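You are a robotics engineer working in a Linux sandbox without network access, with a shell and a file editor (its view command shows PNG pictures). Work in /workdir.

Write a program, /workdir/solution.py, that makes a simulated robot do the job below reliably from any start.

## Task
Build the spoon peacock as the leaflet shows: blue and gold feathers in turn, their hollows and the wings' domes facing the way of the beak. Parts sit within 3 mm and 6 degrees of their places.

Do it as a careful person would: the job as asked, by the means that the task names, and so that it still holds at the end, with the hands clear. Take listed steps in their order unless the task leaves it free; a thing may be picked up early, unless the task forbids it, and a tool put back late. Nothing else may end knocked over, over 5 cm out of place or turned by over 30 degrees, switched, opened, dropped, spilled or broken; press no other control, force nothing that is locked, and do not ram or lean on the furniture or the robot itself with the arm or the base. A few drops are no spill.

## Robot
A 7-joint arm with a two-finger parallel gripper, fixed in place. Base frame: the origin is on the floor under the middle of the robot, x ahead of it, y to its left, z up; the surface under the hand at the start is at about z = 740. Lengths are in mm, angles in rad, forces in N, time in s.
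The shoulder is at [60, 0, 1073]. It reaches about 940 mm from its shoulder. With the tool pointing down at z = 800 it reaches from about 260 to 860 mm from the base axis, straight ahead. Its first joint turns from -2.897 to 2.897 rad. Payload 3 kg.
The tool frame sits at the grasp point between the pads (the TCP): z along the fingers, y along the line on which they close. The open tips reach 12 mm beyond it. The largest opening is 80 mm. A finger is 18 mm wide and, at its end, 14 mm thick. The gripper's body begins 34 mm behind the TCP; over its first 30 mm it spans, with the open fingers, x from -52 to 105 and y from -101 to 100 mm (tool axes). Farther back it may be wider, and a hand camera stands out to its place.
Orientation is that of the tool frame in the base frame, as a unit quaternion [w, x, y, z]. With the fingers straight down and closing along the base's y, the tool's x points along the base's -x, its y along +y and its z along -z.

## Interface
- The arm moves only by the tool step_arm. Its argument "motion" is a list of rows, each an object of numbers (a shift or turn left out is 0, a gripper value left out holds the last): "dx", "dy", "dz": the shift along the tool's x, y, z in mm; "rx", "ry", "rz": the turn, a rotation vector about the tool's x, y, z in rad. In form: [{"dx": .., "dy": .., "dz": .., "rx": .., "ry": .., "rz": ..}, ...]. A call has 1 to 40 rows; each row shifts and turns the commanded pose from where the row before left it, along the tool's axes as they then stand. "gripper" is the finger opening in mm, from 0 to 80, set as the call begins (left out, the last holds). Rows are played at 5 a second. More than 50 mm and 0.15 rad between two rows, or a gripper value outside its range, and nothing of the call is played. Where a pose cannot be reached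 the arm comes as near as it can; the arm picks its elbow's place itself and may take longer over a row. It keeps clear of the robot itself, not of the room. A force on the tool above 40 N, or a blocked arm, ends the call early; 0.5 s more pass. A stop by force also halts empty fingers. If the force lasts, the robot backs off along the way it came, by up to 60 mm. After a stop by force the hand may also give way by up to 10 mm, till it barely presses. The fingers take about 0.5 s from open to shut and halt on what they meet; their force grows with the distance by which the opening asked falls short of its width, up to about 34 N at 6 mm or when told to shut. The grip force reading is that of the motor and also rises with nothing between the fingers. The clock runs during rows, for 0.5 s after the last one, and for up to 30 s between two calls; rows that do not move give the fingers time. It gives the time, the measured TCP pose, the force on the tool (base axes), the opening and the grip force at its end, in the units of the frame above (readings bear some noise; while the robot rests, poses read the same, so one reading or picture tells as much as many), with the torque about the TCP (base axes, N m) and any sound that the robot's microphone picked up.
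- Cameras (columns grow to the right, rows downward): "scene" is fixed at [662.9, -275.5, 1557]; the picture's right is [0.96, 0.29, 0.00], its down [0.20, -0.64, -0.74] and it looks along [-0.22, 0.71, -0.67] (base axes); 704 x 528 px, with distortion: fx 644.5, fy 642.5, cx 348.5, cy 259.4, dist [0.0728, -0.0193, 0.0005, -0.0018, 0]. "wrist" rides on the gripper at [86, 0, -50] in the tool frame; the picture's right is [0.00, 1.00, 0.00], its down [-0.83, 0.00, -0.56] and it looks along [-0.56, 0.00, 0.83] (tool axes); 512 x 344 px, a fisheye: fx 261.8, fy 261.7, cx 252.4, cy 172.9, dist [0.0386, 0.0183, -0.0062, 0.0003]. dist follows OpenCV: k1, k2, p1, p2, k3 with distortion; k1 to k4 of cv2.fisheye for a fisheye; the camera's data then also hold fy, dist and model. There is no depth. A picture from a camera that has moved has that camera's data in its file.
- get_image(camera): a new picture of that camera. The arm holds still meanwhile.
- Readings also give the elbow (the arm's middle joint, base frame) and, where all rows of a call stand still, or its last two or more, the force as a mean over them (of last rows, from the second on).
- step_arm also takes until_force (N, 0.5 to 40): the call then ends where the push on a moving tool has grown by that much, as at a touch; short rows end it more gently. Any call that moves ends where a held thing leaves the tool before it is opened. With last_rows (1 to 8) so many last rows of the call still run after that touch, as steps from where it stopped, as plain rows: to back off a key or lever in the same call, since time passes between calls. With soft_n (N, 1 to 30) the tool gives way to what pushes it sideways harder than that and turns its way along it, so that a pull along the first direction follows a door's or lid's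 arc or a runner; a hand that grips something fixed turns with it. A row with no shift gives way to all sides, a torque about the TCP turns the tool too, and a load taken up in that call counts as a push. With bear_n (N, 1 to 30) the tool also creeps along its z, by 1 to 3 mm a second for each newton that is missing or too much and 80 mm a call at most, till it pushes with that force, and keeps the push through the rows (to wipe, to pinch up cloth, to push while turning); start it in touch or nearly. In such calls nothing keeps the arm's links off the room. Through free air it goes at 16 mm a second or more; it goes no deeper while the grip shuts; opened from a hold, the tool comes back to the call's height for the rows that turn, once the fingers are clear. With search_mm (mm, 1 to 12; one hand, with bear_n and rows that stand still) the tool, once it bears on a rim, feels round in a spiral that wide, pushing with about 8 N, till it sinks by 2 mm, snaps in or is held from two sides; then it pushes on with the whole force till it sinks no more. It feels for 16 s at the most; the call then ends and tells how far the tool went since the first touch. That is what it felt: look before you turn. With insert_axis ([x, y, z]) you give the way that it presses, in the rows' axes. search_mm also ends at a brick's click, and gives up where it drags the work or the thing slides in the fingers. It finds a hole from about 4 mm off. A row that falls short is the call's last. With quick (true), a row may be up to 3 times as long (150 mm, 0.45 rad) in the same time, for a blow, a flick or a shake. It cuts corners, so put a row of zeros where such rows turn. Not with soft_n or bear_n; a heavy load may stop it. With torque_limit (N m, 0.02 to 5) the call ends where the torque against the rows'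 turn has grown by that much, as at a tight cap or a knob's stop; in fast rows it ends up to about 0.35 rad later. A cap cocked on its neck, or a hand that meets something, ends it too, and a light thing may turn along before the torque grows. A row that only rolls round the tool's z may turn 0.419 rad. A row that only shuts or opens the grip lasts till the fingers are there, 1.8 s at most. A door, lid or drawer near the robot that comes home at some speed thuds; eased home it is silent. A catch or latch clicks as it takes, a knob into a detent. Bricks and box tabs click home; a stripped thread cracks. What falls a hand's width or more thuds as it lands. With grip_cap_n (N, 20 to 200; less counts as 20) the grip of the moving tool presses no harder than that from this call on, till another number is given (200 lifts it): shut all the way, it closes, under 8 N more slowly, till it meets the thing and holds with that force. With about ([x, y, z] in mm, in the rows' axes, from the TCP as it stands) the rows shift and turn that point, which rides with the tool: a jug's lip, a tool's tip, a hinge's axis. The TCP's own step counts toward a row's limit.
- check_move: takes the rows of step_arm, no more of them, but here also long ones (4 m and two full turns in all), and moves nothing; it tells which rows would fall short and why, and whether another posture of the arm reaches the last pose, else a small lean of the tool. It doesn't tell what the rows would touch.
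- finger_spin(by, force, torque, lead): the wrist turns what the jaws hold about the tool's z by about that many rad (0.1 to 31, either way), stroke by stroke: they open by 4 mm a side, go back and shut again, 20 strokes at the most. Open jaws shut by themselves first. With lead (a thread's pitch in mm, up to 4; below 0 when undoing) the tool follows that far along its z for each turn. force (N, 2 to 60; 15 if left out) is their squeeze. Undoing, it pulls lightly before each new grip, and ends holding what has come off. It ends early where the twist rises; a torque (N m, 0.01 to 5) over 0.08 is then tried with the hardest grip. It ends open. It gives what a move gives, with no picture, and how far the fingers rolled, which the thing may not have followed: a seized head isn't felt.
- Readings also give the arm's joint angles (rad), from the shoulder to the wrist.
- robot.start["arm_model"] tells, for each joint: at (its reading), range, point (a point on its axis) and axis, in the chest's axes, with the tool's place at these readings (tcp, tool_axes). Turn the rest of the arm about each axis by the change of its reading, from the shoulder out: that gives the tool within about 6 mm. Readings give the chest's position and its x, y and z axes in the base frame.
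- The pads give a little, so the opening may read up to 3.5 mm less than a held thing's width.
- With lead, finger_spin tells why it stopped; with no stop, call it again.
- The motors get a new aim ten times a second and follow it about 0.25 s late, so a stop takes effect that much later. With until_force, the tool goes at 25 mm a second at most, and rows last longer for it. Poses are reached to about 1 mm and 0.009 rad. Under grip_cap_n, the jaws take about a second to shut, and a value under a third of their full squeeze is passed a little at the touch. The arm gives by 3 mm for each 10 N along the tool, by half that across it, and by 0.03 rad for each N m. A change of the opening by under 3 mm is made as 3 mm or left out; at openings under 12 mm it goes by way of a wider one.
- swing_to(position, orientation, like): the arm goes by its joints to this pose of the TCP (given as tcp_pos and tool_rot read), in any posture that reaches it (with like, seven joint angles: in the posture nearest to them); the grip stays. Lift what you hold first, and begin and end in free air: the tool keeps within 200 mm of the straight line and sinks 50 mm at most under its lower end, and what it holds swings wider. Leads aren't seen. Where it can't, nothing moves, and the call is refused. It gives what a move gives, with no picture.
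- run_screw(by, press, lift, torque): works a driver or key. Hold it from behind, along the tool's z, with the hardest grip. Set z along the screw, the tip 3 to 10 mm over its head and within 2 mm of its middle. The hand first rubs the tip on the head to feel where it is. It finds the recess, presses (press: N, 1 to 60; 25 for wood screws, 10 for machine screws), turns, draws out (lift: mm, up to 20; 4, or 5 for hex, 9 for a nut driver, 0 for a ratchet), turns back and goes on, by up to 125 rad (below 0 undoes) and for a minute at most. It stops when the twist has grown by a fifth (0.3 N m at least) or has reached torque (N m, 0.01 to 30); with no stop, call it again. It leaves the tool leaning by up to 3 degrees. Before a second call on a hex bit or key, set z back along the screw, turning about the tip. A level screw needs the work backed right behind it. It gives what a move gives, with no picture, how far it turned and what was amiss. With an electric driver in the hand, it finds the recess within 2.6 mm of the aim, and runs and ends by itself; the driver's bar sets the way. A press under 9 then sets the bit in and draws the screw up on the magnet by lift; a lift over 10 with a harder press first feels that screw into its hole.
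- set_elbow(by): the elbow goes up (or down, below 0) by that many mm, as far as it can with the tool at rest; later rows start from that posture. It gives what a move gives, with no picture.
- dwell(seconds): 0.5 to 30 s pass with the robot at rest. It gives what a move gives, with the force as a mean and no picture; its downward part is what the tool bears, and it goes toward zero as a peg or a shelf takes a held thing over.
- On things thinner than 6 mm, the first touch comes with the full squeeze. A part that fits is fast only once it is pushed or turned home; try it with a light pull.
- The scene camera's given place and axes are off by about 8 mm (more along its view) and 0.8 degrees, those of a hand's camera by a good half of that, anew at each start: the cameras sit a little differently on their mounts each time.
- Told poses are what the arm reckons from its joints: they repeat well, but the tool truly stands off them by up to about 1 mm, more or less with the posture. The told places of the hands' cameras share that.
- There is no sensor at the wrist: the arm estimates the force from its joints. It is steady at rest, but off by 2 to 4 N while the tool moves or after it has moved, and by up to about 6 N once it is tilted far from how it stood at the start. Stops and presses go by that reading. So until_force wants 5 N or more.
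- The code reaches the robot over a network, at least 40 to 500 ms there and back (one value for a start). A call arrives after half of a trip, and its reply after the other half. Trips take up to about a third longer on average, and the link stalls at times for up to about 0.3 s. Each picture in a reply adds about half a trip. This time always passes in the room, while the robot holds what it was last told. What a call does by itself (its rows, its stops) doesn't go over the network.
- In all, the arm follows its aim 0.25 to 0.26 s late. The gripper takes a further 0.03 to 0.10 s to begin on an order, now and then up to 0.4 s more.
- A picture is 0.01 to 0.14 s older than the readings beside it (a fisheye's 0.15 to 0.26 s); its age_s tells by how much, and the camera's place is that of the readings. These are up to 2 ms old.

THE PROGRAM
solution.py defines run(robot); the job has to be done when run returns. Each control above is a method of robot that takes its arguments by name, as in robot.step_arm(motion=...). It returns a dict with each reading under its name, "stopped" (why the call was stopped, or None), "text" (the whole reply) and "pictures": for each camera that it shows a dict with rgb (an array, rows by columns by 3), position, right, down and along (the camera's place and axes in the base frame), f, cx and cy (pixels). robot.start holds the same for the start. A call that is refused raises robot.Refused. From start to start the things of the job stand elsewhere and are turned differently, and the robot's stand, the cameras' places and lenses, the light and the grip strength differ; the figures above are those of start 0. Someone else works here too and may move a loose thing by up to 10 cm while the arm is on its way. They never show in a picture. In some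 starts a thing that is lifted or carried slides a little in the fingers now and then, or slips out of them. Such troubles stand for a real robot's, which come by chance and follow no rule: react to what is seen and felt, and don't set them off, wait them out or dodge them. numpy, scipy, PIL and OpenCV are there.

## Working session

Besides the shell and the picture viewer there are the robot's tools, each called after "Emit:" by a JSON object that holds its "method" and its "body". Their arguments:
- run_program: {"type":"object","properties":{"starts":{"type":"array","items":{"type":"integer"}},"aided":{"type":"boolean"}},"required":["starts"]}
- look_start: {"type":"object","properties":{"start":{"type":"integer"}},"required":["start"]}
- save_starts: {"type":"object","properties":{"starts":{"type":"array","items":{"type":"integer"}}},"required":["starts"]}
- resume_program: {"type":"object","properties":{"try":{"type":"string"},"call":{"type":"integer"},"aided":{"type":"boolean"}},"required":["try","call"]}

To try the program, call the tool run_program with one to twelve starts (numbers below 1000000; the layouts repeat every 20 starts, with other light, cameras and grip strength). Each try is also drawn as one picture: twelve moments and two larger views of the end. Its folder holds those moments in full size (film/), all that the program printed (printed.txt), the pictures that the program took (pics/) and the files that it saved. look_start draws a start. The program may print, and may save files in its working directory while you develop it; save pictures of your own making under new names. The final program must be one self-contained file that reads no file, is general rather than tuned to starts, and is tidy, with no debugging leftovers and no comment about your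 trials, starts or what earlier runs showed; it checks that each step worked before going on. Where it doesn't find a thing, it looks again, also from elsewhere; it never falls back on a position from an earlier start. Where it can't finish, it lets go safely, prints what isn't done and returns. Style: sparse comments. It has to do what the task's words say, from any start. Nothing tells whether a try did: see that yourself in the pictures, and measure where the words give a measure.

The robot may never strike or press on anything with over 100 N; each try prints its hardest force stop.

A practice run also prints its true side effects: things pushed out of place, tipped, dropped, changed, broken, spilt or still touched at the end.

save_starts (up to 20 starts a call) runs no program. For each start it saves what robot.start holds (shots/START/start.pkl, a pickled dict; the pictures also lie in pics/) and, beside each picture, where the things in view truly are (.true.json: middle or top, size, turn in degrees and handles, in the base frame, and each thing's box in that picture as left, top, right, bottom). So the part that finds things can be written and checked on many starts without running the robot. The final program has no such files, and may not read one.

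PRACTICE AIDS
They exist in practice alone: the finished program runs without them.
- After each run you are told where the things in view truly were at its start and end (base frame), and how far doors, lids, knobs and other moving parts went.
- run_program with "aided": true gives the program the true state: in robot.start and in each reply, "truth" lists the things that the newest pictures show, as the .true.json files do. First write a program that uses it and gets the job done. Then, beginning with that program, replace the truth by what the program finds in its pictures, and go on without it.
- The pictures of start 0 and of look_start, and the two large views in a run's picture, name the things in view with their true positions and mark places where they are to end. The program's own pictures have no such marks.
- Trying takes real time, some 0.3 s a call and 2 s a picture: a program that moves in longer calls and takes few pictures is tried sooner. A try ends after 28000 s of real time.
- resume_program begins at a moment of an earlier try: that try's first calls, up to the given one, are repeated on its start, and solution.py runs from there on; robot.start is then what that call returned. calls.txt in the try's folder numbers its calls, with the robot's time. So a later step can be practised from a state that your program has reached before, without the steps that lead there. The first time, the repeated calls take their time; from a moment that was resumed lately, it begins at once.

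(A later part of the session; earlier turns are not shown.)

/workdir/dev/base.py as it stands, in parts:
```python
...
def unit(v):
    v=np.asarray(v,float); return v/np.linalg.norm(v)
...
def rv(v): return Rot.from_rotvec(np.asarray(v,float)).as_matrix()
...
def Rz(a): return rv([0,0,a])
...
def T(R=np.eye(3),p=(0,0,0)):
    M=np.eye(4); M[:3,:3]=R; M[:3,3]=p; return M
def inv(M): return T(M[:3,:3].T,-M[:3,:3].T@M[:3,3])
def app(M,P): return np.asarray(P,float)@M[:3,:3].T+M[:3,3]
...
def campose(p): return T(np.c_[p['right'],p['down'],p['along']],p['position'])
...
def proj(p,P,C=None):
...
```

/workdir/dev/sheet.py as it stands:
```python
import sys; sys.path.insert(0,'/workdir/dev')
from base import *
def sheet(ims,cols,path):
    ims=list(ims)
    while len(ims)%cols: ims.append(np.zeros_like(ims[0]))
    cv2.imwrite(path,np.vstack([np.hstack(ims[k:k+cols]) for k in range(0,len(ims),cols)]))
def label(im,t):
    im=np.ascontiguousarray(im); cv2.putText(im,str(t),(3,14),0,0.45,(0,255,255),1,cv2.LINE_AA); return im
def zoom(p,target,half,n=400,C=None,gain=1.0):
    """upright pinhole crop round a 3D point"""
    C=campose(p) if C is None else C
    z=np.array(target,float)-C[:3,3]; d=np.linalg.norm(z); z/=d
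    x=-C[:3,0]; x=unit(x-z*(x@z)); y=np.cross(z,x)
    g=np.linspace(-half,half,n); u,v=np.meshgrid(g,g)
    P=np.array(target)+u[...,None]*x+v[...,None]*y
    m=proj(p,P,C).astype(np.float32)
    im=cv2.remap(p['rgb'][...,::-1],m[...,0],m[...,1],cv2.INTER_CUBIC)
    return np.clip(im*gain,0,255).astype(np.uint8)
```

View /workdir/v/a.png

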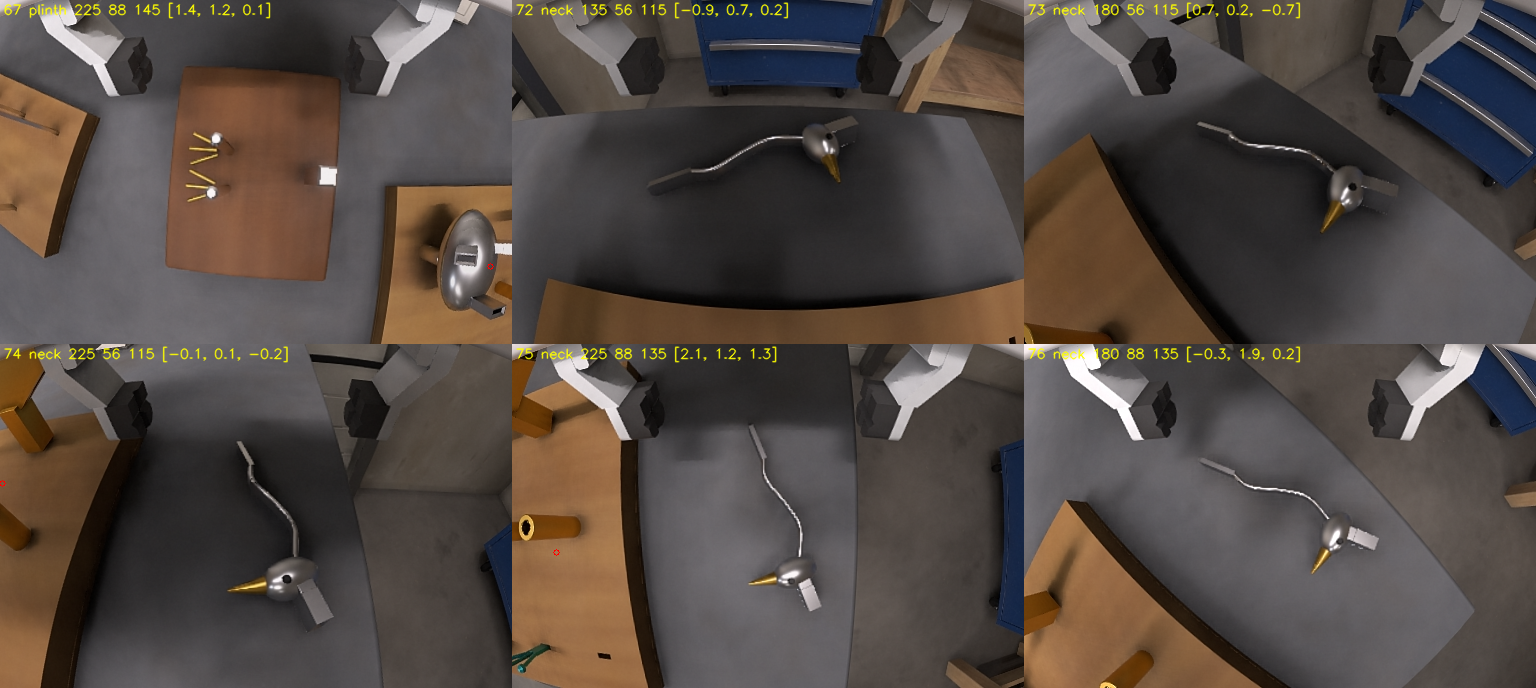

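```bash
cd /workdir; cat > dev/vis.py <<'E'
import sys; sys.path.insert(0,'/workdir/dev')
from sheet import *
from scipy.spatial import ConvexHull
np.set_printoptions(precision=3,suppress=True,linewidth=200)
D=np.radians
def box(x,y,z,M=np.eye(4)):
    return app(M,[(a,b,c) for a in x for b in y for c in z])
def lathe(prof,M=np.eye(4),n=24):
    a=np.arange(n)*2*np.pi/n
    return app(M,[(r*np.cos(t),r*np.sin(t),z) for r,z in prof for t in a])
def egg(r,M=np.eye(4),n=24):
    h=np.linspace(-np.pi/2,np.pi/2,n//2+1)
    return app(M,lathe(list(zip(np.cos(h)+1e-4,np.sin(h))),n=n)*r)
def rod(a,b,r,n=12):
    a,b=np.array(a,float),np.array(b,float); z=unit(b-a); x=unit(np.cross(z,[.3,.5,.8]))
    return lathe([(r,0),(r,np.linalg.norm(b-a))],T(np.c_[x,np.cross(z,x),z],a),n)

class Model:
    def __init__(s,solids=(),loops=(),step=2.0,crease=0.7):
        s.planes=[]; E=[]; s.names=[]
        for k,V in enumerate(solids):
            h=ConvexHull(V); eq=h.equations
            s.planes.append(eq[np.unique(eq.round(4),axis=0,return_index=True)[1]])
            for f,(tri,nb) in enumerate(zip(h.simplices,h.neighbors)):
                for j in range(3):
                    g=nb[j]; c=eq[f,:3]@eq[g,:3]
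                    if g>f and c<0.99999:
                        a,b=np.delete(tri,j); E.append((V[a],V[b],eq[f,:3],eq[g,:3],c<crease,k))
        for k,(V,n) in enumerate(loops):
            for a,b in zip(V,np.roll(V,-1,0)): E.append((a,b,n,n,True,len(solids)+k))
        P=[];s.edges=E
        for e,(a,b,n0,n1,c,k) in enumerate(E):
            L=np.linalg.norm(b-a)
            if L<1e-2: continue
            m=max(1,int(L/step))
            for t in (np.arange(m)+.5)/m: P.append(np.r_[a+(b-a)*t,(b-a)/L,n0,n1,c,k,e,L/m])
        P=np.array(P); keep=np.ones(len(P),bool)
        for k,pl in enumerate(s.planes):
            keep&=((P[:,:3]@pl[:,:3].T+pl[:,3]).max(1)>-0.02)|(P[:,13]==k)
        P=P[keep]
        s.P,s.t,s.n0,s.n1=P[:,:3],P[:,3:6],P[:,6:9],P[:,9:12]; s.crease=P[:,12]>0; s.solid=P[:,13].astype(int); s.edge=P[:,14].astype(int); s.len=P[:,15]
    def hides(s,P,eye,own=None):
        out=np.zeros(len(P),bool)
        for k,pl in enumerate(s.planes):
            a=P@pl[:,:3].T+pl[:,3]+0.05; b=pl[:,:3]@eye+pl[:,3]+0.05
            with np.errstate(divide='ignore',invalid='ignore'): t=a/(a-b)
            lo=np.where(b<a,t,0).max(1); hi=np.where(b>a,t,1).min(1)
            h=np.maximum(lo,0)<np.minimum(hi,1)
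            out|=h if own is None else h&(own!=k)
        return out
    def seen(s,eye):
        d=eye-s.P; d/=np.linalg.norm(d,axis=1)[:,None]
        a,b=(s.n0*d).sum(1),(s.n1*d).sum(1)
        i=np.flatnonzero(((a>0)!=(b>0))|(s.crease&(a>0.1)&(b>0.1)))
        return i[~s.hides(s.P[i],eye,s.solid[i])]

def grad(p):
    if 'g' not in p:
        im=cv2.GaussianBlur(p['rgb'].astype(np.float32),(0,0),0.6)
        p['g']=(cv2.Sobel(im,-1,1,0)/8,cv2.Sobel(im,-1,0,1)/8)
    return p['g']
def sample(im,uv):
    sh=uv.shape[:-1]; m=uv.reshape(len(uv),-1,2).astype(np.float32)
    return cv2.remap(im,m[...,0],m[...,1],cv2.INTER_CUBIC,borderMode=cv2.BORDER_REPLICATE).reshape(sh+im.shape[2:])
def measure(p,C,P,t,reach):
    """strongest edge near each model point: pixel, normal, strength"""
    u=proj(p,P,C); d=proj(p,P+0.1*t,C)-u; L=np.linalg.norm(d,axis=1); d/=L[:,None]+1e-9; n=np.c_[-d[:,1],d[:,0]]
    o=np.arange(-reach-.5,reach+.51,0.5)
    q=u[:,None,None]+o[None,:,None,None]*n[:,None,None]+np.array([-1,0,1])[None,None,:,None]*d[:,None,None]
    gx,gy=grad(p)
    g=(sample(gx,q)*n[:,0,None,None,None]+sample(gy,q)*n[:,1,None,None,None]).mean(2)
    m=np.linalg.norm(g,axis=2)
    pk=(m[:,1:-1]>=m[:,:-2])&(m[:,1:-1]>m[:,2:])
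    sc=np.where(pk,np.sqrt(m[:,1:-1])*np.exp(-0.5*(o[1:-1]/(0.7*reach))**2),0)
    j=sc.argmax(1)+1; r=np.arange(len(j)); a,b,c=m[r,j-1],m[r,j],m[r,j+1]
    off=o[j]+0.25*(a-c)/np.minimum(a-2*b+c,-1e-6)
    h,w=p['rgb'].shape[:2]
    ok=(sc.max(1)>0)&(u[:,0]>3)&(u[:,1]>3)&(u[:,0]<w-4)&(u[:,1]<h-4)
    return u+np.clip(off,-reach-1,reach+1)[:,None]*n,n,np.where(ok,b,0)
def dT(x): return T(rv(x[3:6]),x[:3])
def overlay(p,C,items,target,half,n=400,gain=1.0,dots=True):
    im=zoom(p,target,half,n,C,gain)
    z=np.array(target,float)-C[:3,3]; d=np.linalg.norm(z); z/=d
    x=-C[:3,0]; x=unit(x-z*(x@z)); y=np.cross(z,x)
    for m,M in items:
        i=m.seen(app(inv(M),C[:3,3])); Q=app(M,m.P[i])-C[:3,3]
        uv=np.c_[Q@x,Q@y]/(Q@z)[:,None]*d/half*(n-1)/2+(n-1)/2
        for u in uv[(abs(uv-n/2)<n).all(1)]: cv2.circle(im,(int(u[0]*16),int(u[1]*16)),12,(0,255,0),-1,cv2.LINE_AA,4)
    return im
E
cat > /tmp/t.py <<'E'
import sys; sys.path.insert(0,'/workdir/dev')
from vis import *
from scipy.optimize import least_squares
S=pickle.load(open('/workdir/runs/006_start11/shots.pkl','rb'))
B=T(Rz(D(-45)),[635,140,740])@T(p=[-45,-70,0])
Pl=T(Rz(D(-139)),[484,347,740])
blk=Model([box((-100,100),(-90,90),(0,20))],step=4); pl=Model([box((-70,70),(-55,55),(2,24))],step=4)
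ims=[]
for i in (0,7,12,17,38,43,60,62,67):
    p=S[i]; im=p['rgb'][...,::-1].copy(); C=campose(p)
    for m,M in ((blk,B),(pl,Pl)):
        for u in proj(p,app(M,m.P[m.seen(app(inv(M),C[:3,3]))])): cv2.circle(im,(int(u[0]),int(u[1])),1,(0,255,0),-1)
    ims.append(label(im[::-1,::-1],i))
sheet(ims,3,'v/a.png')
E
python3 /tmp/t.py
```

```text
(no output)
```

View /workdir/v/a.png

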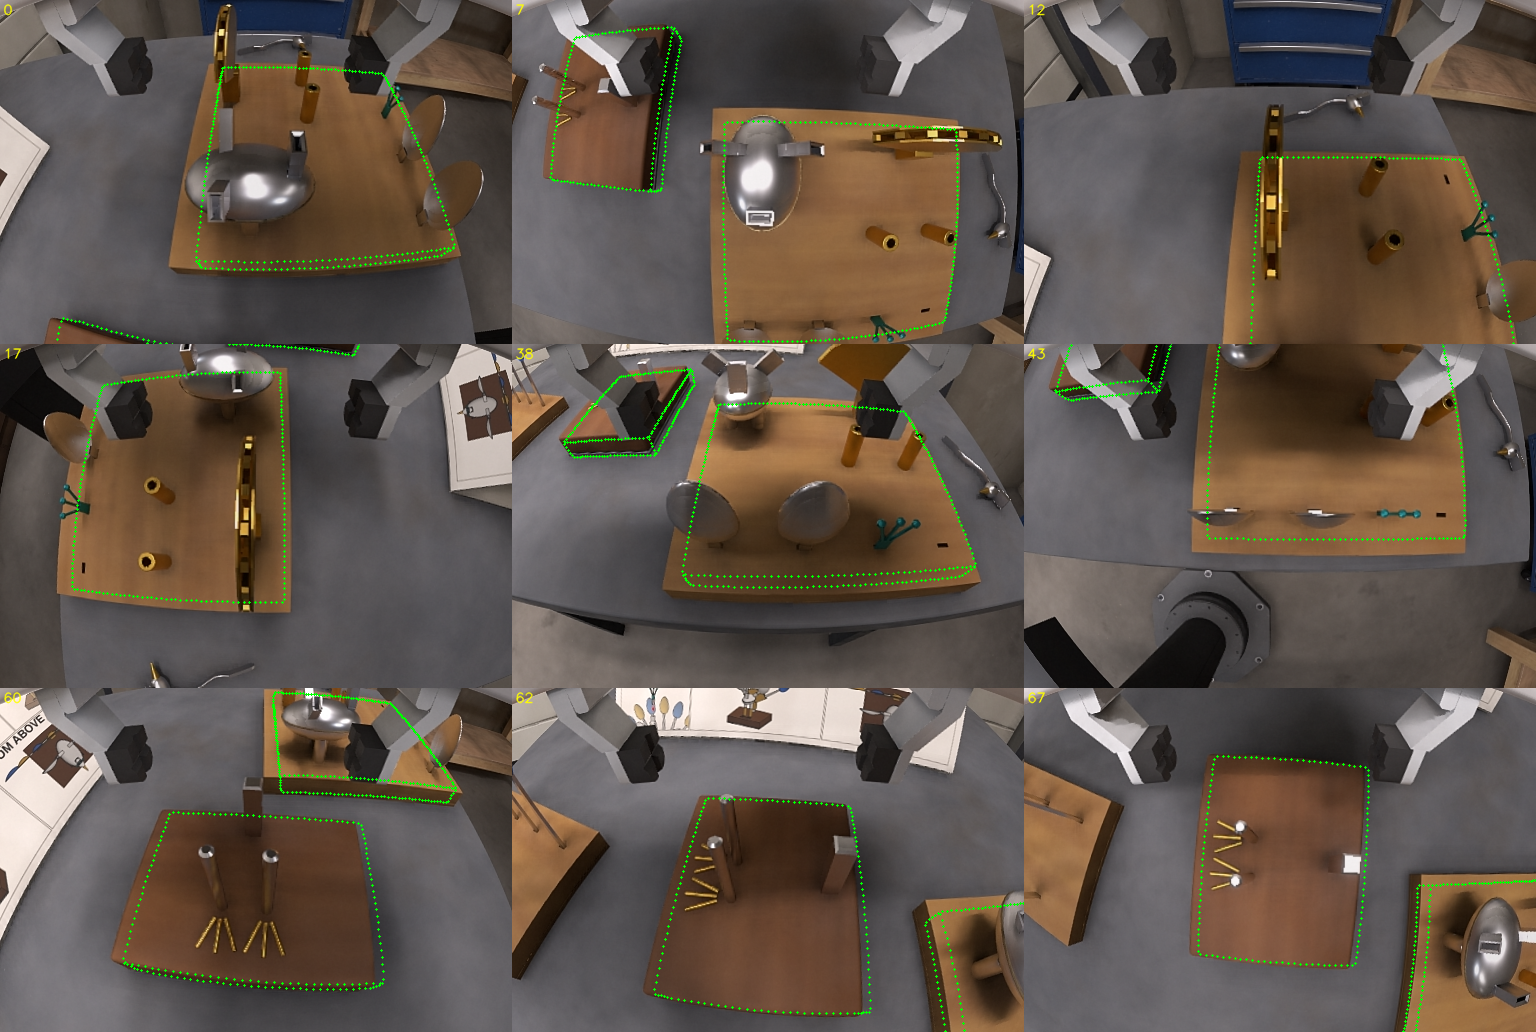

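```bash
cd /workdir; cat > dev/ba11.py <<'E'
import sys; sys.path.insert(0,'/workdir/dev')
from vis import *
from scipy.optimize import least_squares
S=pickle.load(open('/workdir/runs/006_start11/shots.pkl','rb'))[:72]
B0=T(Rz(D(-45)),[635,140,740])@T(p=[-45,-70,0])
P0=T(Rz(D(-139)),[484,347,740])
med=np.std([cv2.GaussianBlur(p['rgb'][...,0].astype(np.float32),(0,0),1) for p in S],0)
mask=cv2.dilate(cv2.morphologyEx((med<19).astype(np.uint8),cv2.MORPH_OPEN,np.ones((5,5))),np.ones((13,13))); mask[:200]=0
t=(np.arange(30)+.5)/15-1; t=t*0.94
U=np.vstack([np.c_[t,t*0+s] for s in(-1,1)]+[np.c_[t*0+s,t] for s in(-1,1)]); TT=np.vstack([np.tile([1,0,0.],(60,1)),np.tile([0,1,0.],(60,1))])
def pts(x):
    B=B0@T(Rz(x[8]),[x[6],x[7],0]); Pl=P0@T(Rz(x[14]),[x[12],x[13],0])
    return np.vstack([app(B,np.c_[U*x[9:11]/2,np.full(120,x[11])]),app(Pl,np.c_[U*x[15:17]/2,np.full(120,x[17])])]),np.vstack([TT@B[:3,:3].T,TT@Pl[:3,:3].T])
x=np.r_[np.zeros(6),0,0,0,210,200,20,0,0,0,140,110,24,np.zeros(4)]
V=np.zeros((len(S),6))
def cam(i,x,v): return campose(S[i])@dT(v)@dT(x[:6])
def pp(p,x):
    q=dict(p); q['f']=p['f']+x[18]; q['fy']=p['fy']+x[18]; q['cx']=p['cx']+x[19]; q['cy']=p['cy']+x[20]; q['dist']=p['dist']+np.r_[x[21],0,0,0]; return q
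free=int(sys.argv[1])
for it,reach in enumerate((14,10,6,4,3,2,2,2,2)):
    P,Tn=pts(x); obs=[]
    for i,p in enumerate(S):
        grad(p); u,n,w=measure(pp(p,x),cam(i,x,V[i]),P,Tn,reach)
        ui=np.clip(u.round().astype(int),0,[511,343]); w[mask[ui[:,1],ui[:,0]]>0]=0
        obs.append((u,n,w>2.5))
    for k in range(3):
        H=np.zeros((22+6*len(S),)*2); g=np.zeros(len(H)); R=[]
        for i,(p,(u,n,ok)) in enumerate(zip(S,obs)):
            f=lambda y:((proj(pp(p,y),pts(y)[0],cam(i,y,y[22:]))-u)*n).sum(1)[ok]
            y=np.r_[x,V[i]]; r=f(y); J=np.array([(f(y+1e-4*e)-r)/1e-4 for e in np.eye(28)]).T
            w=1/(1+(r/(0.15*reach))**2)**2/0.5**2; idx=np.r_[:22,22+6*i:28+6*i]
            H[np.ix_(idx,idx)]+=J.T@(J*w[:,None]); g[idx]+=J.T@(w*r); R+=list(r)
        pr=np.r_[np.zeros(18),[1e-3 if free else 1e8]*4,np.tile(np.r_[[1/.3**2]*3,[1/.0015**2]*3]*(1 if it>3 else 100),len(S))]
        H+=np.diag(pr+1e-9); g+=pr*np.r_[x,V.ravel()]
        d=-np.linalg.solve(H,g); x=x+d[:22]; V=V+d[22:].reshape(-1,6)
    print(reach,len(R),np.median(np.abs(R)).round(3))
print(x[:3],np.degrees(x[3:6]),x[6:12],x[12:18],x[18:]); print(V.std(0)*[1,1,1,1e3,1e3,1e3])
print(np.sqrt(np.diag(np.linalg.inv(H)))[:22])
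if not free: pickle.dump(dict(C=[cam(i,x,V[i]) for i in range(len(S))],mount=dT(x[:6]),B=B0@T(Rz(x[8]),[x[6],x[7],0]),Pl=P0@T(Rz(x[14]),[x[12],x[13],0]),mask=mask),open('/workdir/dev/cal11.pkl','wb'))
E
python3 dev/ba11.py 0; python3 dev/ba11.py 1
```

```text
14 10656 1.448
10 10418 0.212
6 10146 0.177
4 9965 0.172
3 9858 0.096
2 9648 0.089
2 9648 0.089
2 9647 0.089
2 9646 0.088
[-4.765  2.21   2.167] [ 0.338 -0.125 -0.307] [  0.47    0.334  -0.007 210.004 199.659  20.549] [ -0.535   0.648  -0.004 139.1   109.152  27.592] [ 0. -0. -0.  0.]
[0.107 0.119 0.153 0.535 0.384 0.465]
[0.069 0.091 0.125 0.    0.    0.    0.063 0.06  0.    0.088 0.085 0.131 0.093 0.097 0.    0.08  0.067 0.134 0.    0.    0.    0.   ]
14 10656 1.291
10 10427 0.227
6 10142 0.176
4 9969 0.172
3 9864 0.096
2 9643 0.088
2 9641 0.088
2 9640 0.087
2 9641 0.088
[-4.866  2.087  1.879] [ 0.341 -0.223 -0.313] [  0.463   0.33   -0.006 210.008 199.666  20.503] [ -0.478   0.649  -0.004 139.08  109.124  27.557] [ 0.466 -0.589 -0.154 -0.001]
[0.104 0.122 0.142 0.517 0.36  0.45 ]
[0.081 0.103 0.164 0.001 0.001 0.    0.064 0.061 0.    0.09  0.086 0.132 0.096 0.098 0.001 0.082 0.068 0.134 0.182 0.267 0.194 0.   ]
```

```bash
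cd /workdir; cat >> dev/vis.py <<'E'

def rectify(p,C,M,xr,yr,s=10,tick=5,gain=1.0,gamma=1.0):
    """picture laid on the xy plane of M, y up"""
    xs=np.arange(xr[0],xr[1],1/s); ys=np.arange(yr[1],yr[0],-1/s); u,v=np.meshgrid(xs,ys)
    m=proj(p,app(M,np.stack([u,v,0*u],-1)),C).astype(np.float32)
    im=cv2.remap(p['rgb'][...,::-1],m[...,0],m[...,1],cv2.INTER_CUBIC)
    im=np.clip(255*(im/255.*gain)**gamma,0,255).astype(np.uint8)
    for x in np.arange(np.ceil(xr[0]/tick)*tick,xr[1],tick):
        a=int(round((x-xr[0])*s))
        if abs(x%(2*tick))<1e-6: cv2.putText(im,f'{x:g}',(a-8,im.shape[0]-3),0,0.35,(0,255,255),1)
        for y in np.arange(np.ceil(yr[0]/tick)*tick,yr[1],tick):
            b=int(round((yr[1]-y)*s)); cv2.circle(im,(a,b),1,(0,255,0),-1)
    for y in np.arange(np.ceil(yr[0]/tick)*tick,yr[1],tick):
        if abs(y%(2*tick))<1e-6: cv2.putText(im,f'{y:g}',(1,int((yr[1]-y)*s)+4),0,0.35,(0,255,255),1)
    return im
XZ=T(Rx(np.pi/2)); YZ=T(np.array([[0,0,1],[1,0,0],[0,1,0.]]))
def load11():
    S=pickle.load(open('/workdir/runs/006_start11/shots.pkl','rb')); c=pickle.load(open('/workdir/dev/cal11.pkl','rb'))
    Cs=c['C']+[campose(p)@c['mount'] for p in S[72:]]
    up=T(p=[0,0,0.55])
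    return S,Cs,c['B']@up,c['Pl']@up
E
cat > /tmp/t.py <<'E'
import sys; sys.path.insert(0,'/workdir/dev')
from vis import *
S,C,B,Pl=load11()
F=B@T(p=[45,70,0])
a=[label(rectify(S[i],C[i],F@T(p=[0,-4,0])@XZ,(-55,55),(15,110),7),i) for i in (21,33)]
b=[label(rectify(S[i],C[i],F@T(p=[0,0,z]),(-55,55),(-12,12),14,tick=2.5,gamma=.7),i) for i,z in ((19,103),(17,103))]
cv2.imwrite('v/a.png',np.vstack([np.hstack(a)]+b))
for i in (17,18,19,20,21,33): print(i,app(inv(F),C[i][:3,3]))
E
python3 /tmp/t.py
```

```text
17 [ 20.972   6.049 212.063]
18 [  4.906   2.463 218.051]
19 [  4.668  -2.068 218.233]
20 [  5.343 -36.021 203.083]
21 [  5.988 -95.715 164.949]
33 [   6.174 -169.542  136.157]
```

View /workdir/v/a.png

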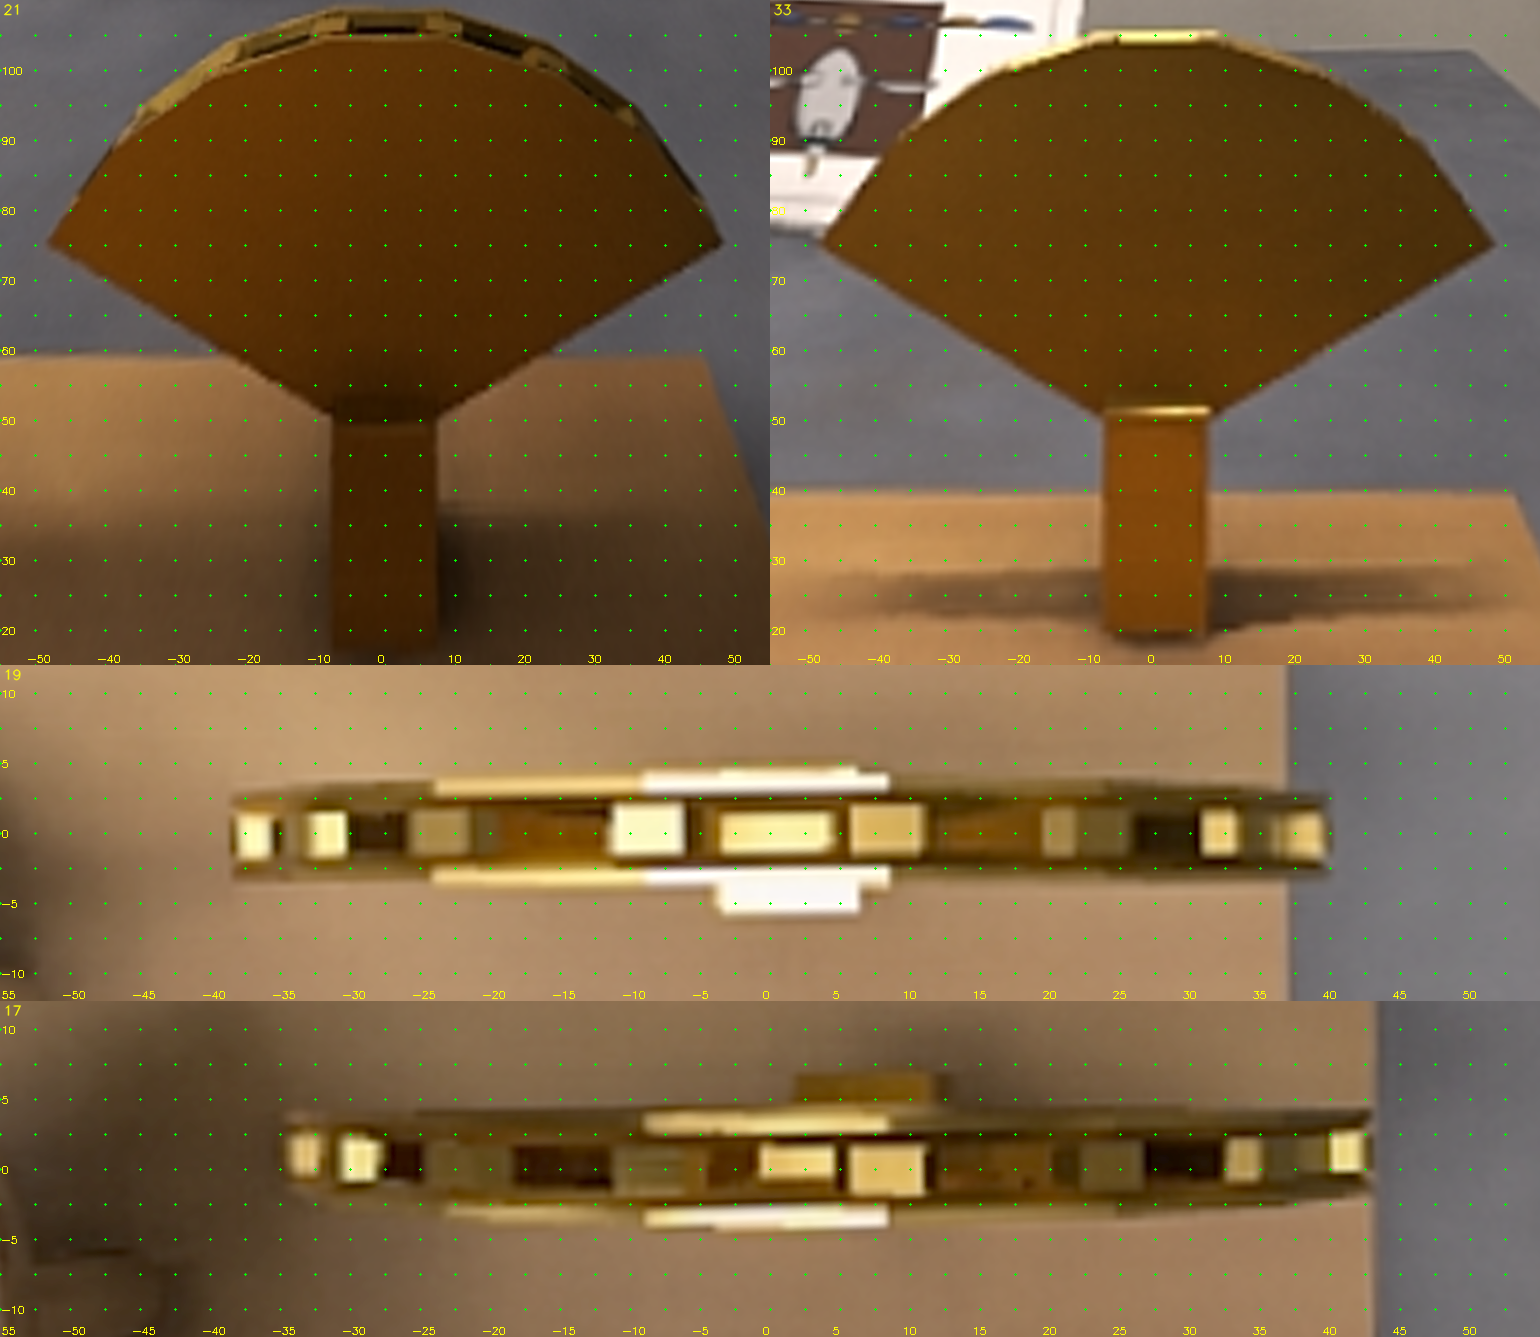

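```bash
cd /workdir; cat > /tmp/t.py <<'E'
import sys; sys.path.insert(0,'/workdir/dev')
from vis import *
S,C,B,Pl=load11()
F=B@T(p=[-65,50,0])
for i in (0,4,5,7,8,9,16,45,33,60): print(i,app(inv(F),C[i][:3,3]))
r=lambda i,M,xr,yr,s=8,**k: label(rectify(S[i],C[i],F@M,xr,yr,s,gamma=.8,**k),i)
a=[r(7,T(p=[0,0,90]),(-38,38),(-38,38),10),r(9,T(p=[0,15,0])@XZ,(-38,38),(24,100),10)]
b=[r(4,YZ,(-38,38),(24,100),10),r(0,YZ,(-38,38),(24,100),10)]
cv2.imwrite('v/a.png',np.vstack([np.hstack(a),np.hstack(b)]))
E
python3 /tmp/t.py
```

```text
0 [-73.23   -4.618 176.113]
4 [ 72.632   5.433 176.569]
5 [ 23.217   5.238 206.255]
7 [  4.461  -2.597 213.031]
8 [  4.907 -40.297 197.126]
9 [  5.25  -96.527 149.753]
16 [176.981  26.601 184.014]
45 [  25.022 -221.767  144.891]
33 [ 116.174 -149.542  136.157]
60 [-214.269   51.351  157.789]
```

View /workdir/v/a.png

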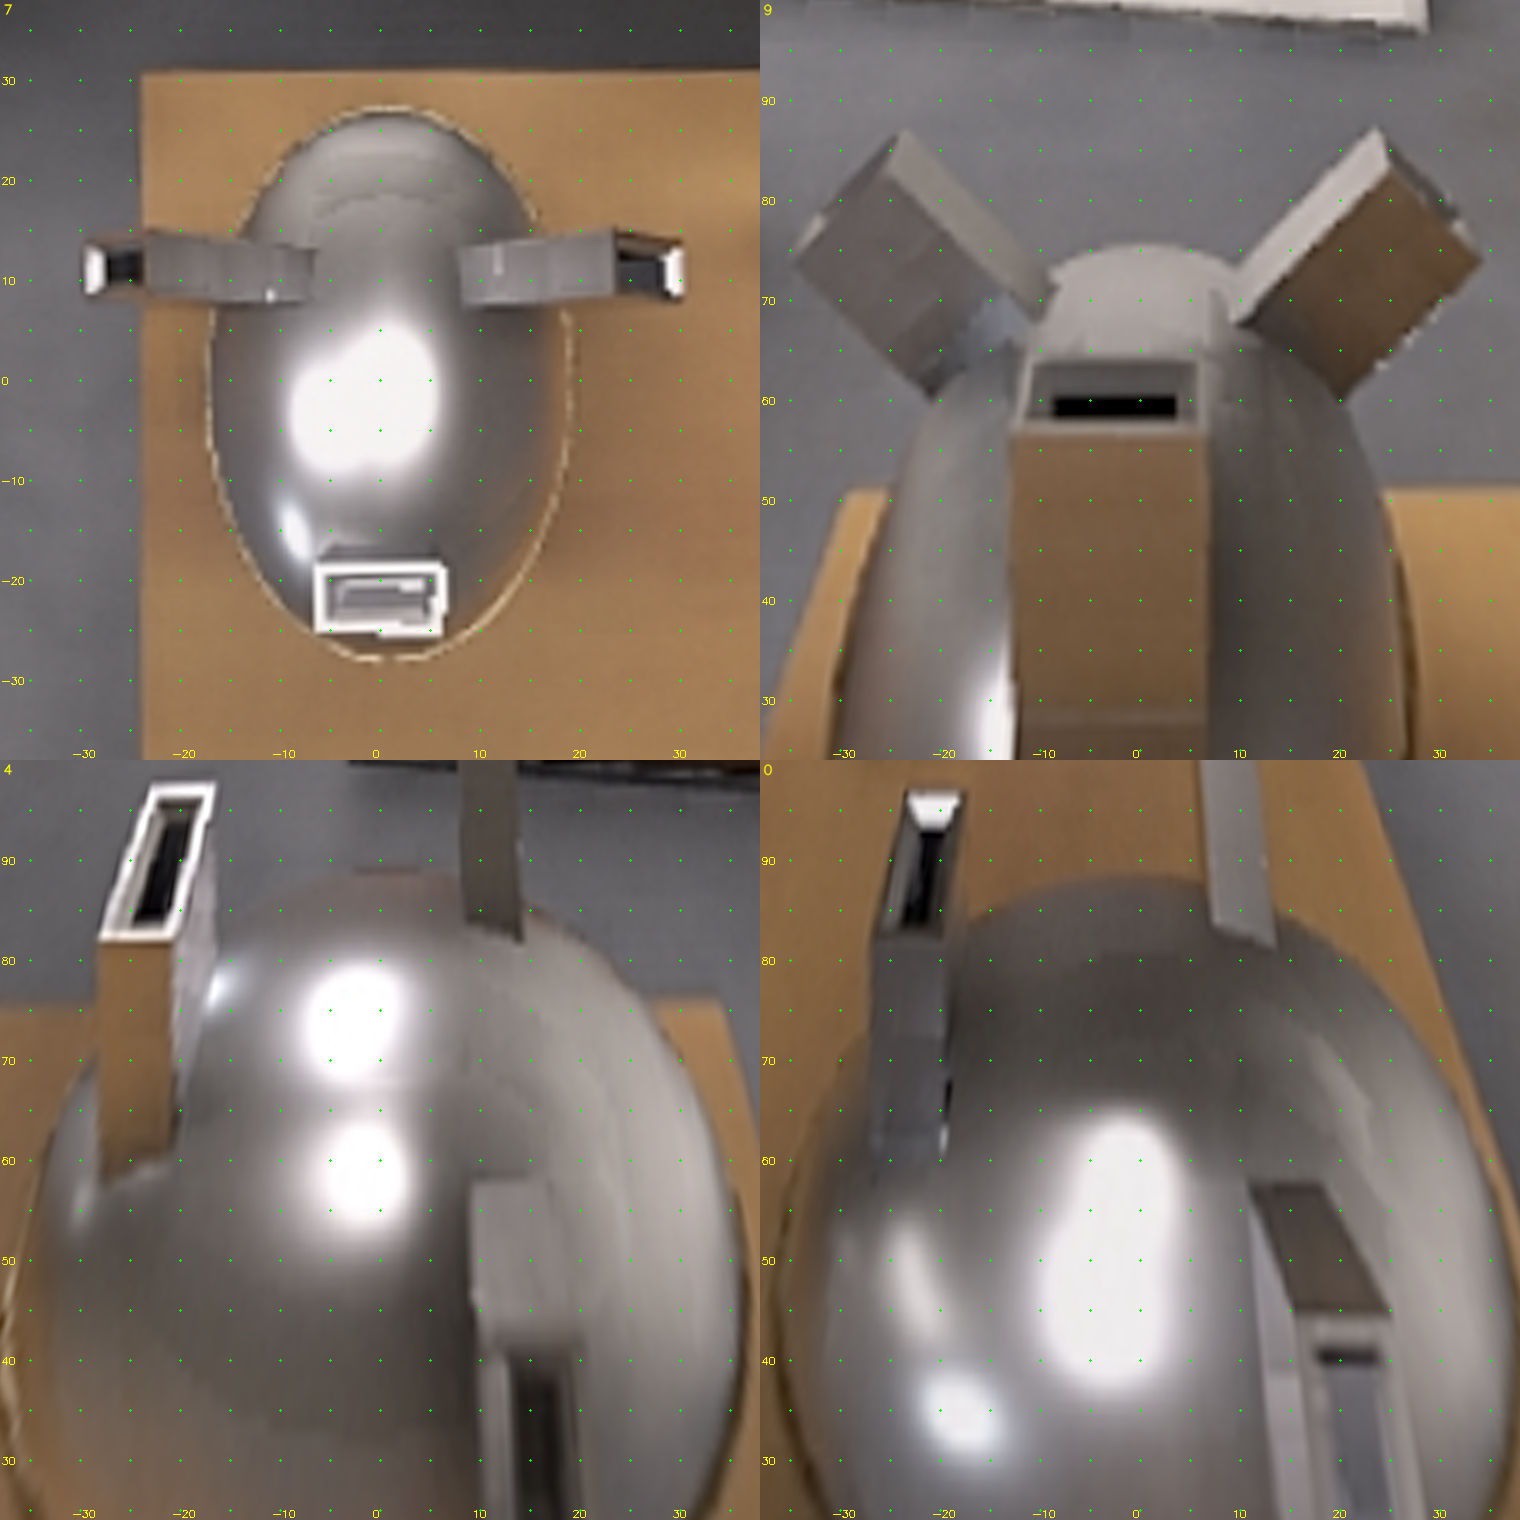

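```bash
cd /workdir; cat > /tmp/t.py <<'E'
import sys; sys.path.insert(0,'/workdir/dev')
from vis import *
S,C,B,Pl=load11()
r=lambda i,M,xr,yr,s=8,**k: label(rectify(S[i],C[i],M,xr,yr,s,gamma=.8,**k),i)
K=T(Rz(D(-67)),[293,524,740.5])
a=[r(45,B@T(p=[-20,-71.5,0])@XZ,(-25,25),(15,90),8),r(57,B@T(p=[30,-70.5,0])@XZ,(-25,25),(5,80),8),r(83,K@T(p=[50,-3,0])@XZ,(-25,25),(70,145),8),r(69,Pl@T(p=[0,0,0])@YZ,(-30,60),(10,85),8)[:,:400]]
N=T(Rz(D(177)),[682,23,747])
b=[r(75,N@T(Rz(D(90))),(-60,60),(-25,25),8),r(67,Pl@T(p=[0,0,28]),(-40,40),(-45,5),8)]
cv2.imwrite('v/a.png',np.vstack([np.hstack(a),np.hstack(b)]))
E
python3 /tmp/t.py
```

```text
(no output)
```

View /workdir/v/a.png

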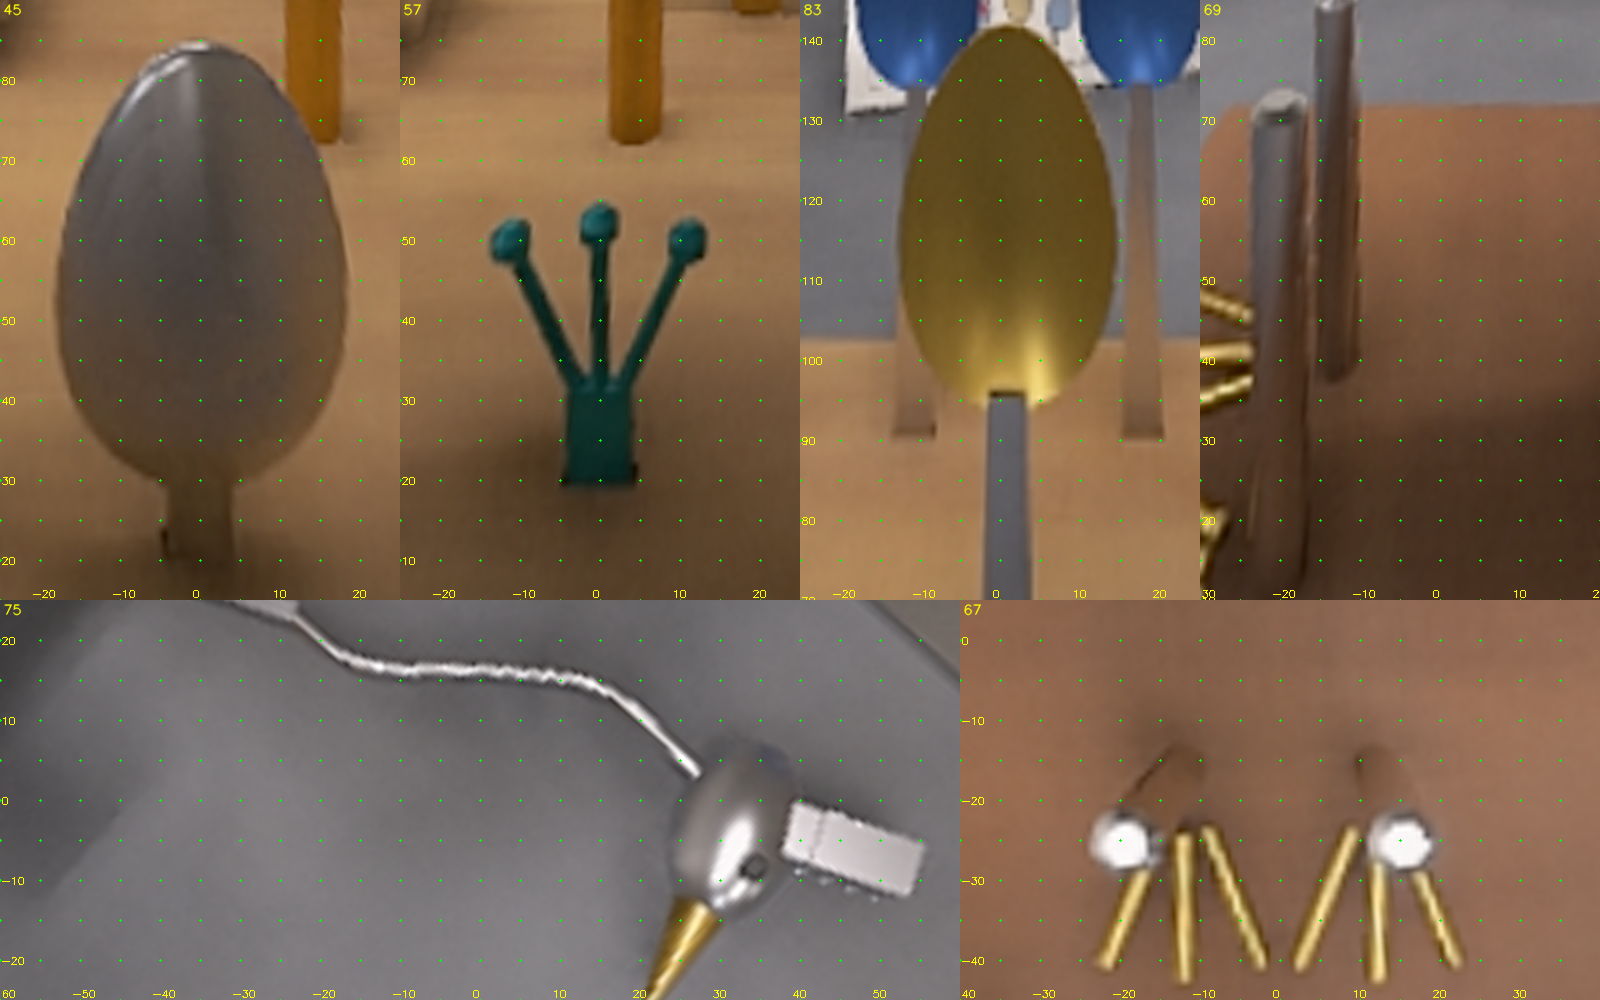

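```bash
cd /workdir; cat > dev/shapefit.py <<'E'
import sys; sys.path.insert(0,'/workdir/dev')
from vis import *
def flat(spec):
    so,lo=spec
    return np.vstack([np.asarray(v,float) for v in so]+[np.asarray(v,float) for v,n in lo])
def shapefit(build,par,views,fixed=(),reaches=(4,3,2,1.5,1.5),step=1.0,mask=None,others=(),minw=2.5,viewfree=False):
    """build(par)->(solids,loops) in the base frame"""
    names=[k for k in par if k not in fixed]; x0=np.array([par[k] for k in names],float); x=x0.copy()
    mk=lambda x:{**par,**dict(zip(names,x))}
    for reach in reaches:
        spec=build(mk(x)); V=flat(spec); m=Model(*spec,step=step)
        from scipy.spatial import cKDTree
        offs=np.cumsum([0]+[len(v) for v in spec[0]]+[len(v) for v,n in spec[1]])
        near=lambda a,k: offs[k]+np.argmin(((V[offs[k]:offs[k+1]]-a)**2).sum(1))
        ea=np.array([near(e[0],e[5]) for e in m.edges])[m.edge]; eb=np.array([near(e[1],e[5]) for e in m.edges])[m.edge]
        t=(np.linalg.norm(m.P-V[ea],axis=1)/np.linalg.norm(V[eb]-V[ea],axis=1))[:,None]
        pts=lambda x:(lambda V:V[ea]*(1-t)+V[eb]*t)(flat(build(mk(x))))
        obs=[]
        for p,C in views:
            i=m.seen(C[:3,3])
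            for om in others: i=i[~om.hides(m.P[i],C[:3,3])]
            if not len(i): continue
            u,n,w=measure(p,C,m.P[i],m.t[i],reach)
            if mask is not None:
                ui=np.clip(u.round().astype(int),0,[511,343]); w[mask[ui[:,1],ui[:,0]]>0]=0
            ok=w>minw; obs.append((p,C,i[ok],u[ok],n[ok],m.len[i][ok]/step*np.minimum(w[ok]/8,1)))
        W=np.concatenate([o[5] for o in obs])
        def f(x):
            P=pts(x); return np.concatenate([((proj(p,P[i],C)-u)*n).sum(1) for p,C,i,u,n,w in obs])
        for k in range(3):
            r=f(x); J=np.array([(f(x+1e-3*e)-r)/1e-3 for e in np.eye(len(x))]).T
            w=W/(1+(r/(0.3*reach))**2)**2; H=J.T@(J*w[:,None])+np.eye(len(x))*0.3
            x=x-np.linalg.solve(H,J.T@(w*r)+0.3*(x-x0))
    sd=np.sqrt(np.diag(np.linalg.inv(H)))
    print(len(r),np.median(abs(r)).round(2),' '.join(f'{k}={v:.2f}'+('?' if s>0.3 else '') for k,v,s in zip(names,x,sd)))
    return mk(x)
def place(spec,M):
    return [app(M,v) for v in spec[0]],[(app(M,v),M[:3,:3]@n) for v,n in spec[1]]
def pose(q): return T(rv(D([q.get('rx',0),q.get('ry',0),0]))@Rz(D(q.get('rz',0))),[q.get('x',0),q.get('y',0),q.get('z',0)])
def rect(a,b,z,M=np.eye(4)): return app(M,[(-a,-b,z),(a,-b,z),(a,b,z),(-a,b,z)]),M[:3,2]
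def ring(r,z,M=np.eye(4)): return lathe([(r,z)],M),M[:3,2]
def pm(a): return (-a,a)
def show(build,par,views,target,half,n=380,cols=4,path='/workdir/v/a.png',gain=1.2):
    m=Model(*build(par),step=1.2)
    sheet([overlay(p,C,[(m,np.eye(4))],target,half,n,gain) for p,C in views],cols,path)
def near(S,C,t,d): return [(p,c) for p,c in zip(S,C) if np.linalg.norm(c[:3,3]-t)<d]
E
cat > /tmp/t.py <<'E'
import sys; sys.path.insert(0,'/workdir/dev')
from shapefit import *
S,C,B,Pl=load11(); mask=pickle.load(open('dev/cal11.pkl','rb'))['mask']
V=list(zip(S,C))[:72]
def plinth(q):
    so=[box(pm(69.55),pm(54.55),(3,27.05))]
    so+=[lathe([(q['pr'],27),(q['pr'],q['ph']-q['pc']),(q['pr']-q['pd'],q['ph'])],T(p=[s*q['px']+q['x0'],q['py'],0])) for s in (-1,1)]
    M=T(p=[q['qx'],q['qy'],0])
    so+=[np.vstack([box(pm(q['qa']),pm(q['qb']),(27,q['qh']-q['qc']),M),rect(q['qa']-q['qd'],q['qb']-q['qd'],q['qh'],M)[0]])]
    return place((so,[]),Pl)
q=shapefit(plinth,dict(pr=3,ph=80,pc=1.5,pd=1,px=12,x0=0,py=-16,qx=0,qy=40,qa=5,qb=5,qh=64,qc=1.5,qd=1),V[60:72],mask=mask,reaches=(8,6,4,3,2,1.5,1.5))
show(plinth,q,[V[i] for i in(60,62,64,69)],app(Pl,[0,10,55]),45,path='v/p.png')
def fan(q):
    a=D(q['pitch'])*(np.arange(8)-3.5); R=q['R']
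    o=np.vstack([np.c_[R*np.sin(a),q['z0']+R*np.cos(a)],[0,q['z0']+q['dz']]])
    so=[np.vstack([np.c_[o[:,0],o[:,0]*0+s*q['t'],o[:,1]] for s in(-1,1)]),box(pm(q['sa']),pm(q['sb']),(q['s0'],q['s1']))]
    lo=[rect(q['ma'],q['mb'],q['mr'],T(Ry(D(q['pitch'])*k),[0,0,q['z0']])) for k in range(-3,4)]
    return place((so,[]),B@T(p=[45,70,0])@pose(q))
q=shapefit(fan,dict(x=0,y=0,rx=0,ry=0,rz=0,pitch=17,R=57,z0=46.5,dz=0,t=4,sa=7.4,sb=7.4,s0=22,s1=50,ma=4.6,mb=1.6,mr=55),V[:36],mask=mask,reaches=(5,4,3,2,1.5,1.5))
show(fan,q,[V[i] for i in(12,14,16,23)],app(B,[45,70,70]),55,path='v/f.png')
def body(q):
    so=[egg([q['ea'],q['eb'],q['ec']],T(p=[0,0,q['ez']]),n=32),app(T(p=[0,0,q['ez']]),lathe([(1,-q['bh']),(1,q['bh'])],n=32)*[q['ba'],q['bb'],1])]
    so+=[box(pm(q['na']),pm(q['nb']),(55,q['nh']),T(p=[0,q['ny'],0]))]
    lo=[rect(q['ia'],q['ib'],q['nh']-q['id'],T(p=[0,q['ny'],0]))][:0]
    for s in(-1,1):
        M=T(Ry(s*D(q['wt'])),[s*q['wx'],q['wy'],q['wz']]); so+=[box(pm(q['wa']),pm(q['wb']),(-25,0),M)]
        so+=[lathe([(q['lr'],q['l0']),(q['lr'],50)],T(p=[s*12,q['ly'],0]))]
    return place((so,lo),B@T(p=[-65,50,0])@pose(q))
q=shapefit(body,dict(x=0,y=0,rx=0,ry=0,rz=0,ea=22,eb=34,ec=17,ez=56,bh=1,ba=23,bb=35,na=6.3,nb=3.3,nh=90,ny=-21.5,ia=4.5,ib=1.5,id=0,wt=48,wx=29,wy=12,wz=77,wa=6.3,wb=3.3,lr=5.5,l0=20,ly=0),V[:24]+V[36:48]+V[60:63],mask=mask,reaches=(6,4,3,2,1.5,1.5))
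show(body,q,[V[i] for i in(0,3,9,45)],app(B,[-65,50,60]),45,path='v/b.png')
cv2.imwrite('v/a.png',np.vstack([cv2.imread(f'v/{c}.png') for c in 'pfb']))
E
time python3 /tmp/t.py
```

```text
9902 0.2 pr=3.05 ph=80.17? pc=0.82? pd=0.97? px=11.96 x0=-0.01 py=-15.90 qx=0.05 qy=37.85 qa=5.07 qb=5.01 qh=67.28 qc=1.50? qd=-0.00
12668 0.19 x=-0.01 y=0.10 rx=-0.03 ry=-0.01 rz=0.01 pitch=17.97 R=54.59 z0=50.08 dz=-4.82 t=3.85 sa=7.33 sb=7.29 s0=21.98 s1=52.46 ma=4.60? mb=1.60? mr=55.00?
14774 0.44 x=-0.14 y=0.39 rx=0.41 ry=0.03 rz=0.07 ea=22.98 eb=34.61 ec=17.84 ez=56.26 bh=1.12 ba=23.59 bb=34.50 na=6.32 nb=3.47 nh=90.28 ny=-21.64 ia=4.50? ib=1.50? id=0.00? wt=48.61? wx=28.97 wy=13.11 wz=77.81 wa=6.02 wb=3.07 lr=5.55 l0=20.22 ly=-0.11
real	0m8.188s
user	0m14.197s
sys	0m0.442s
```

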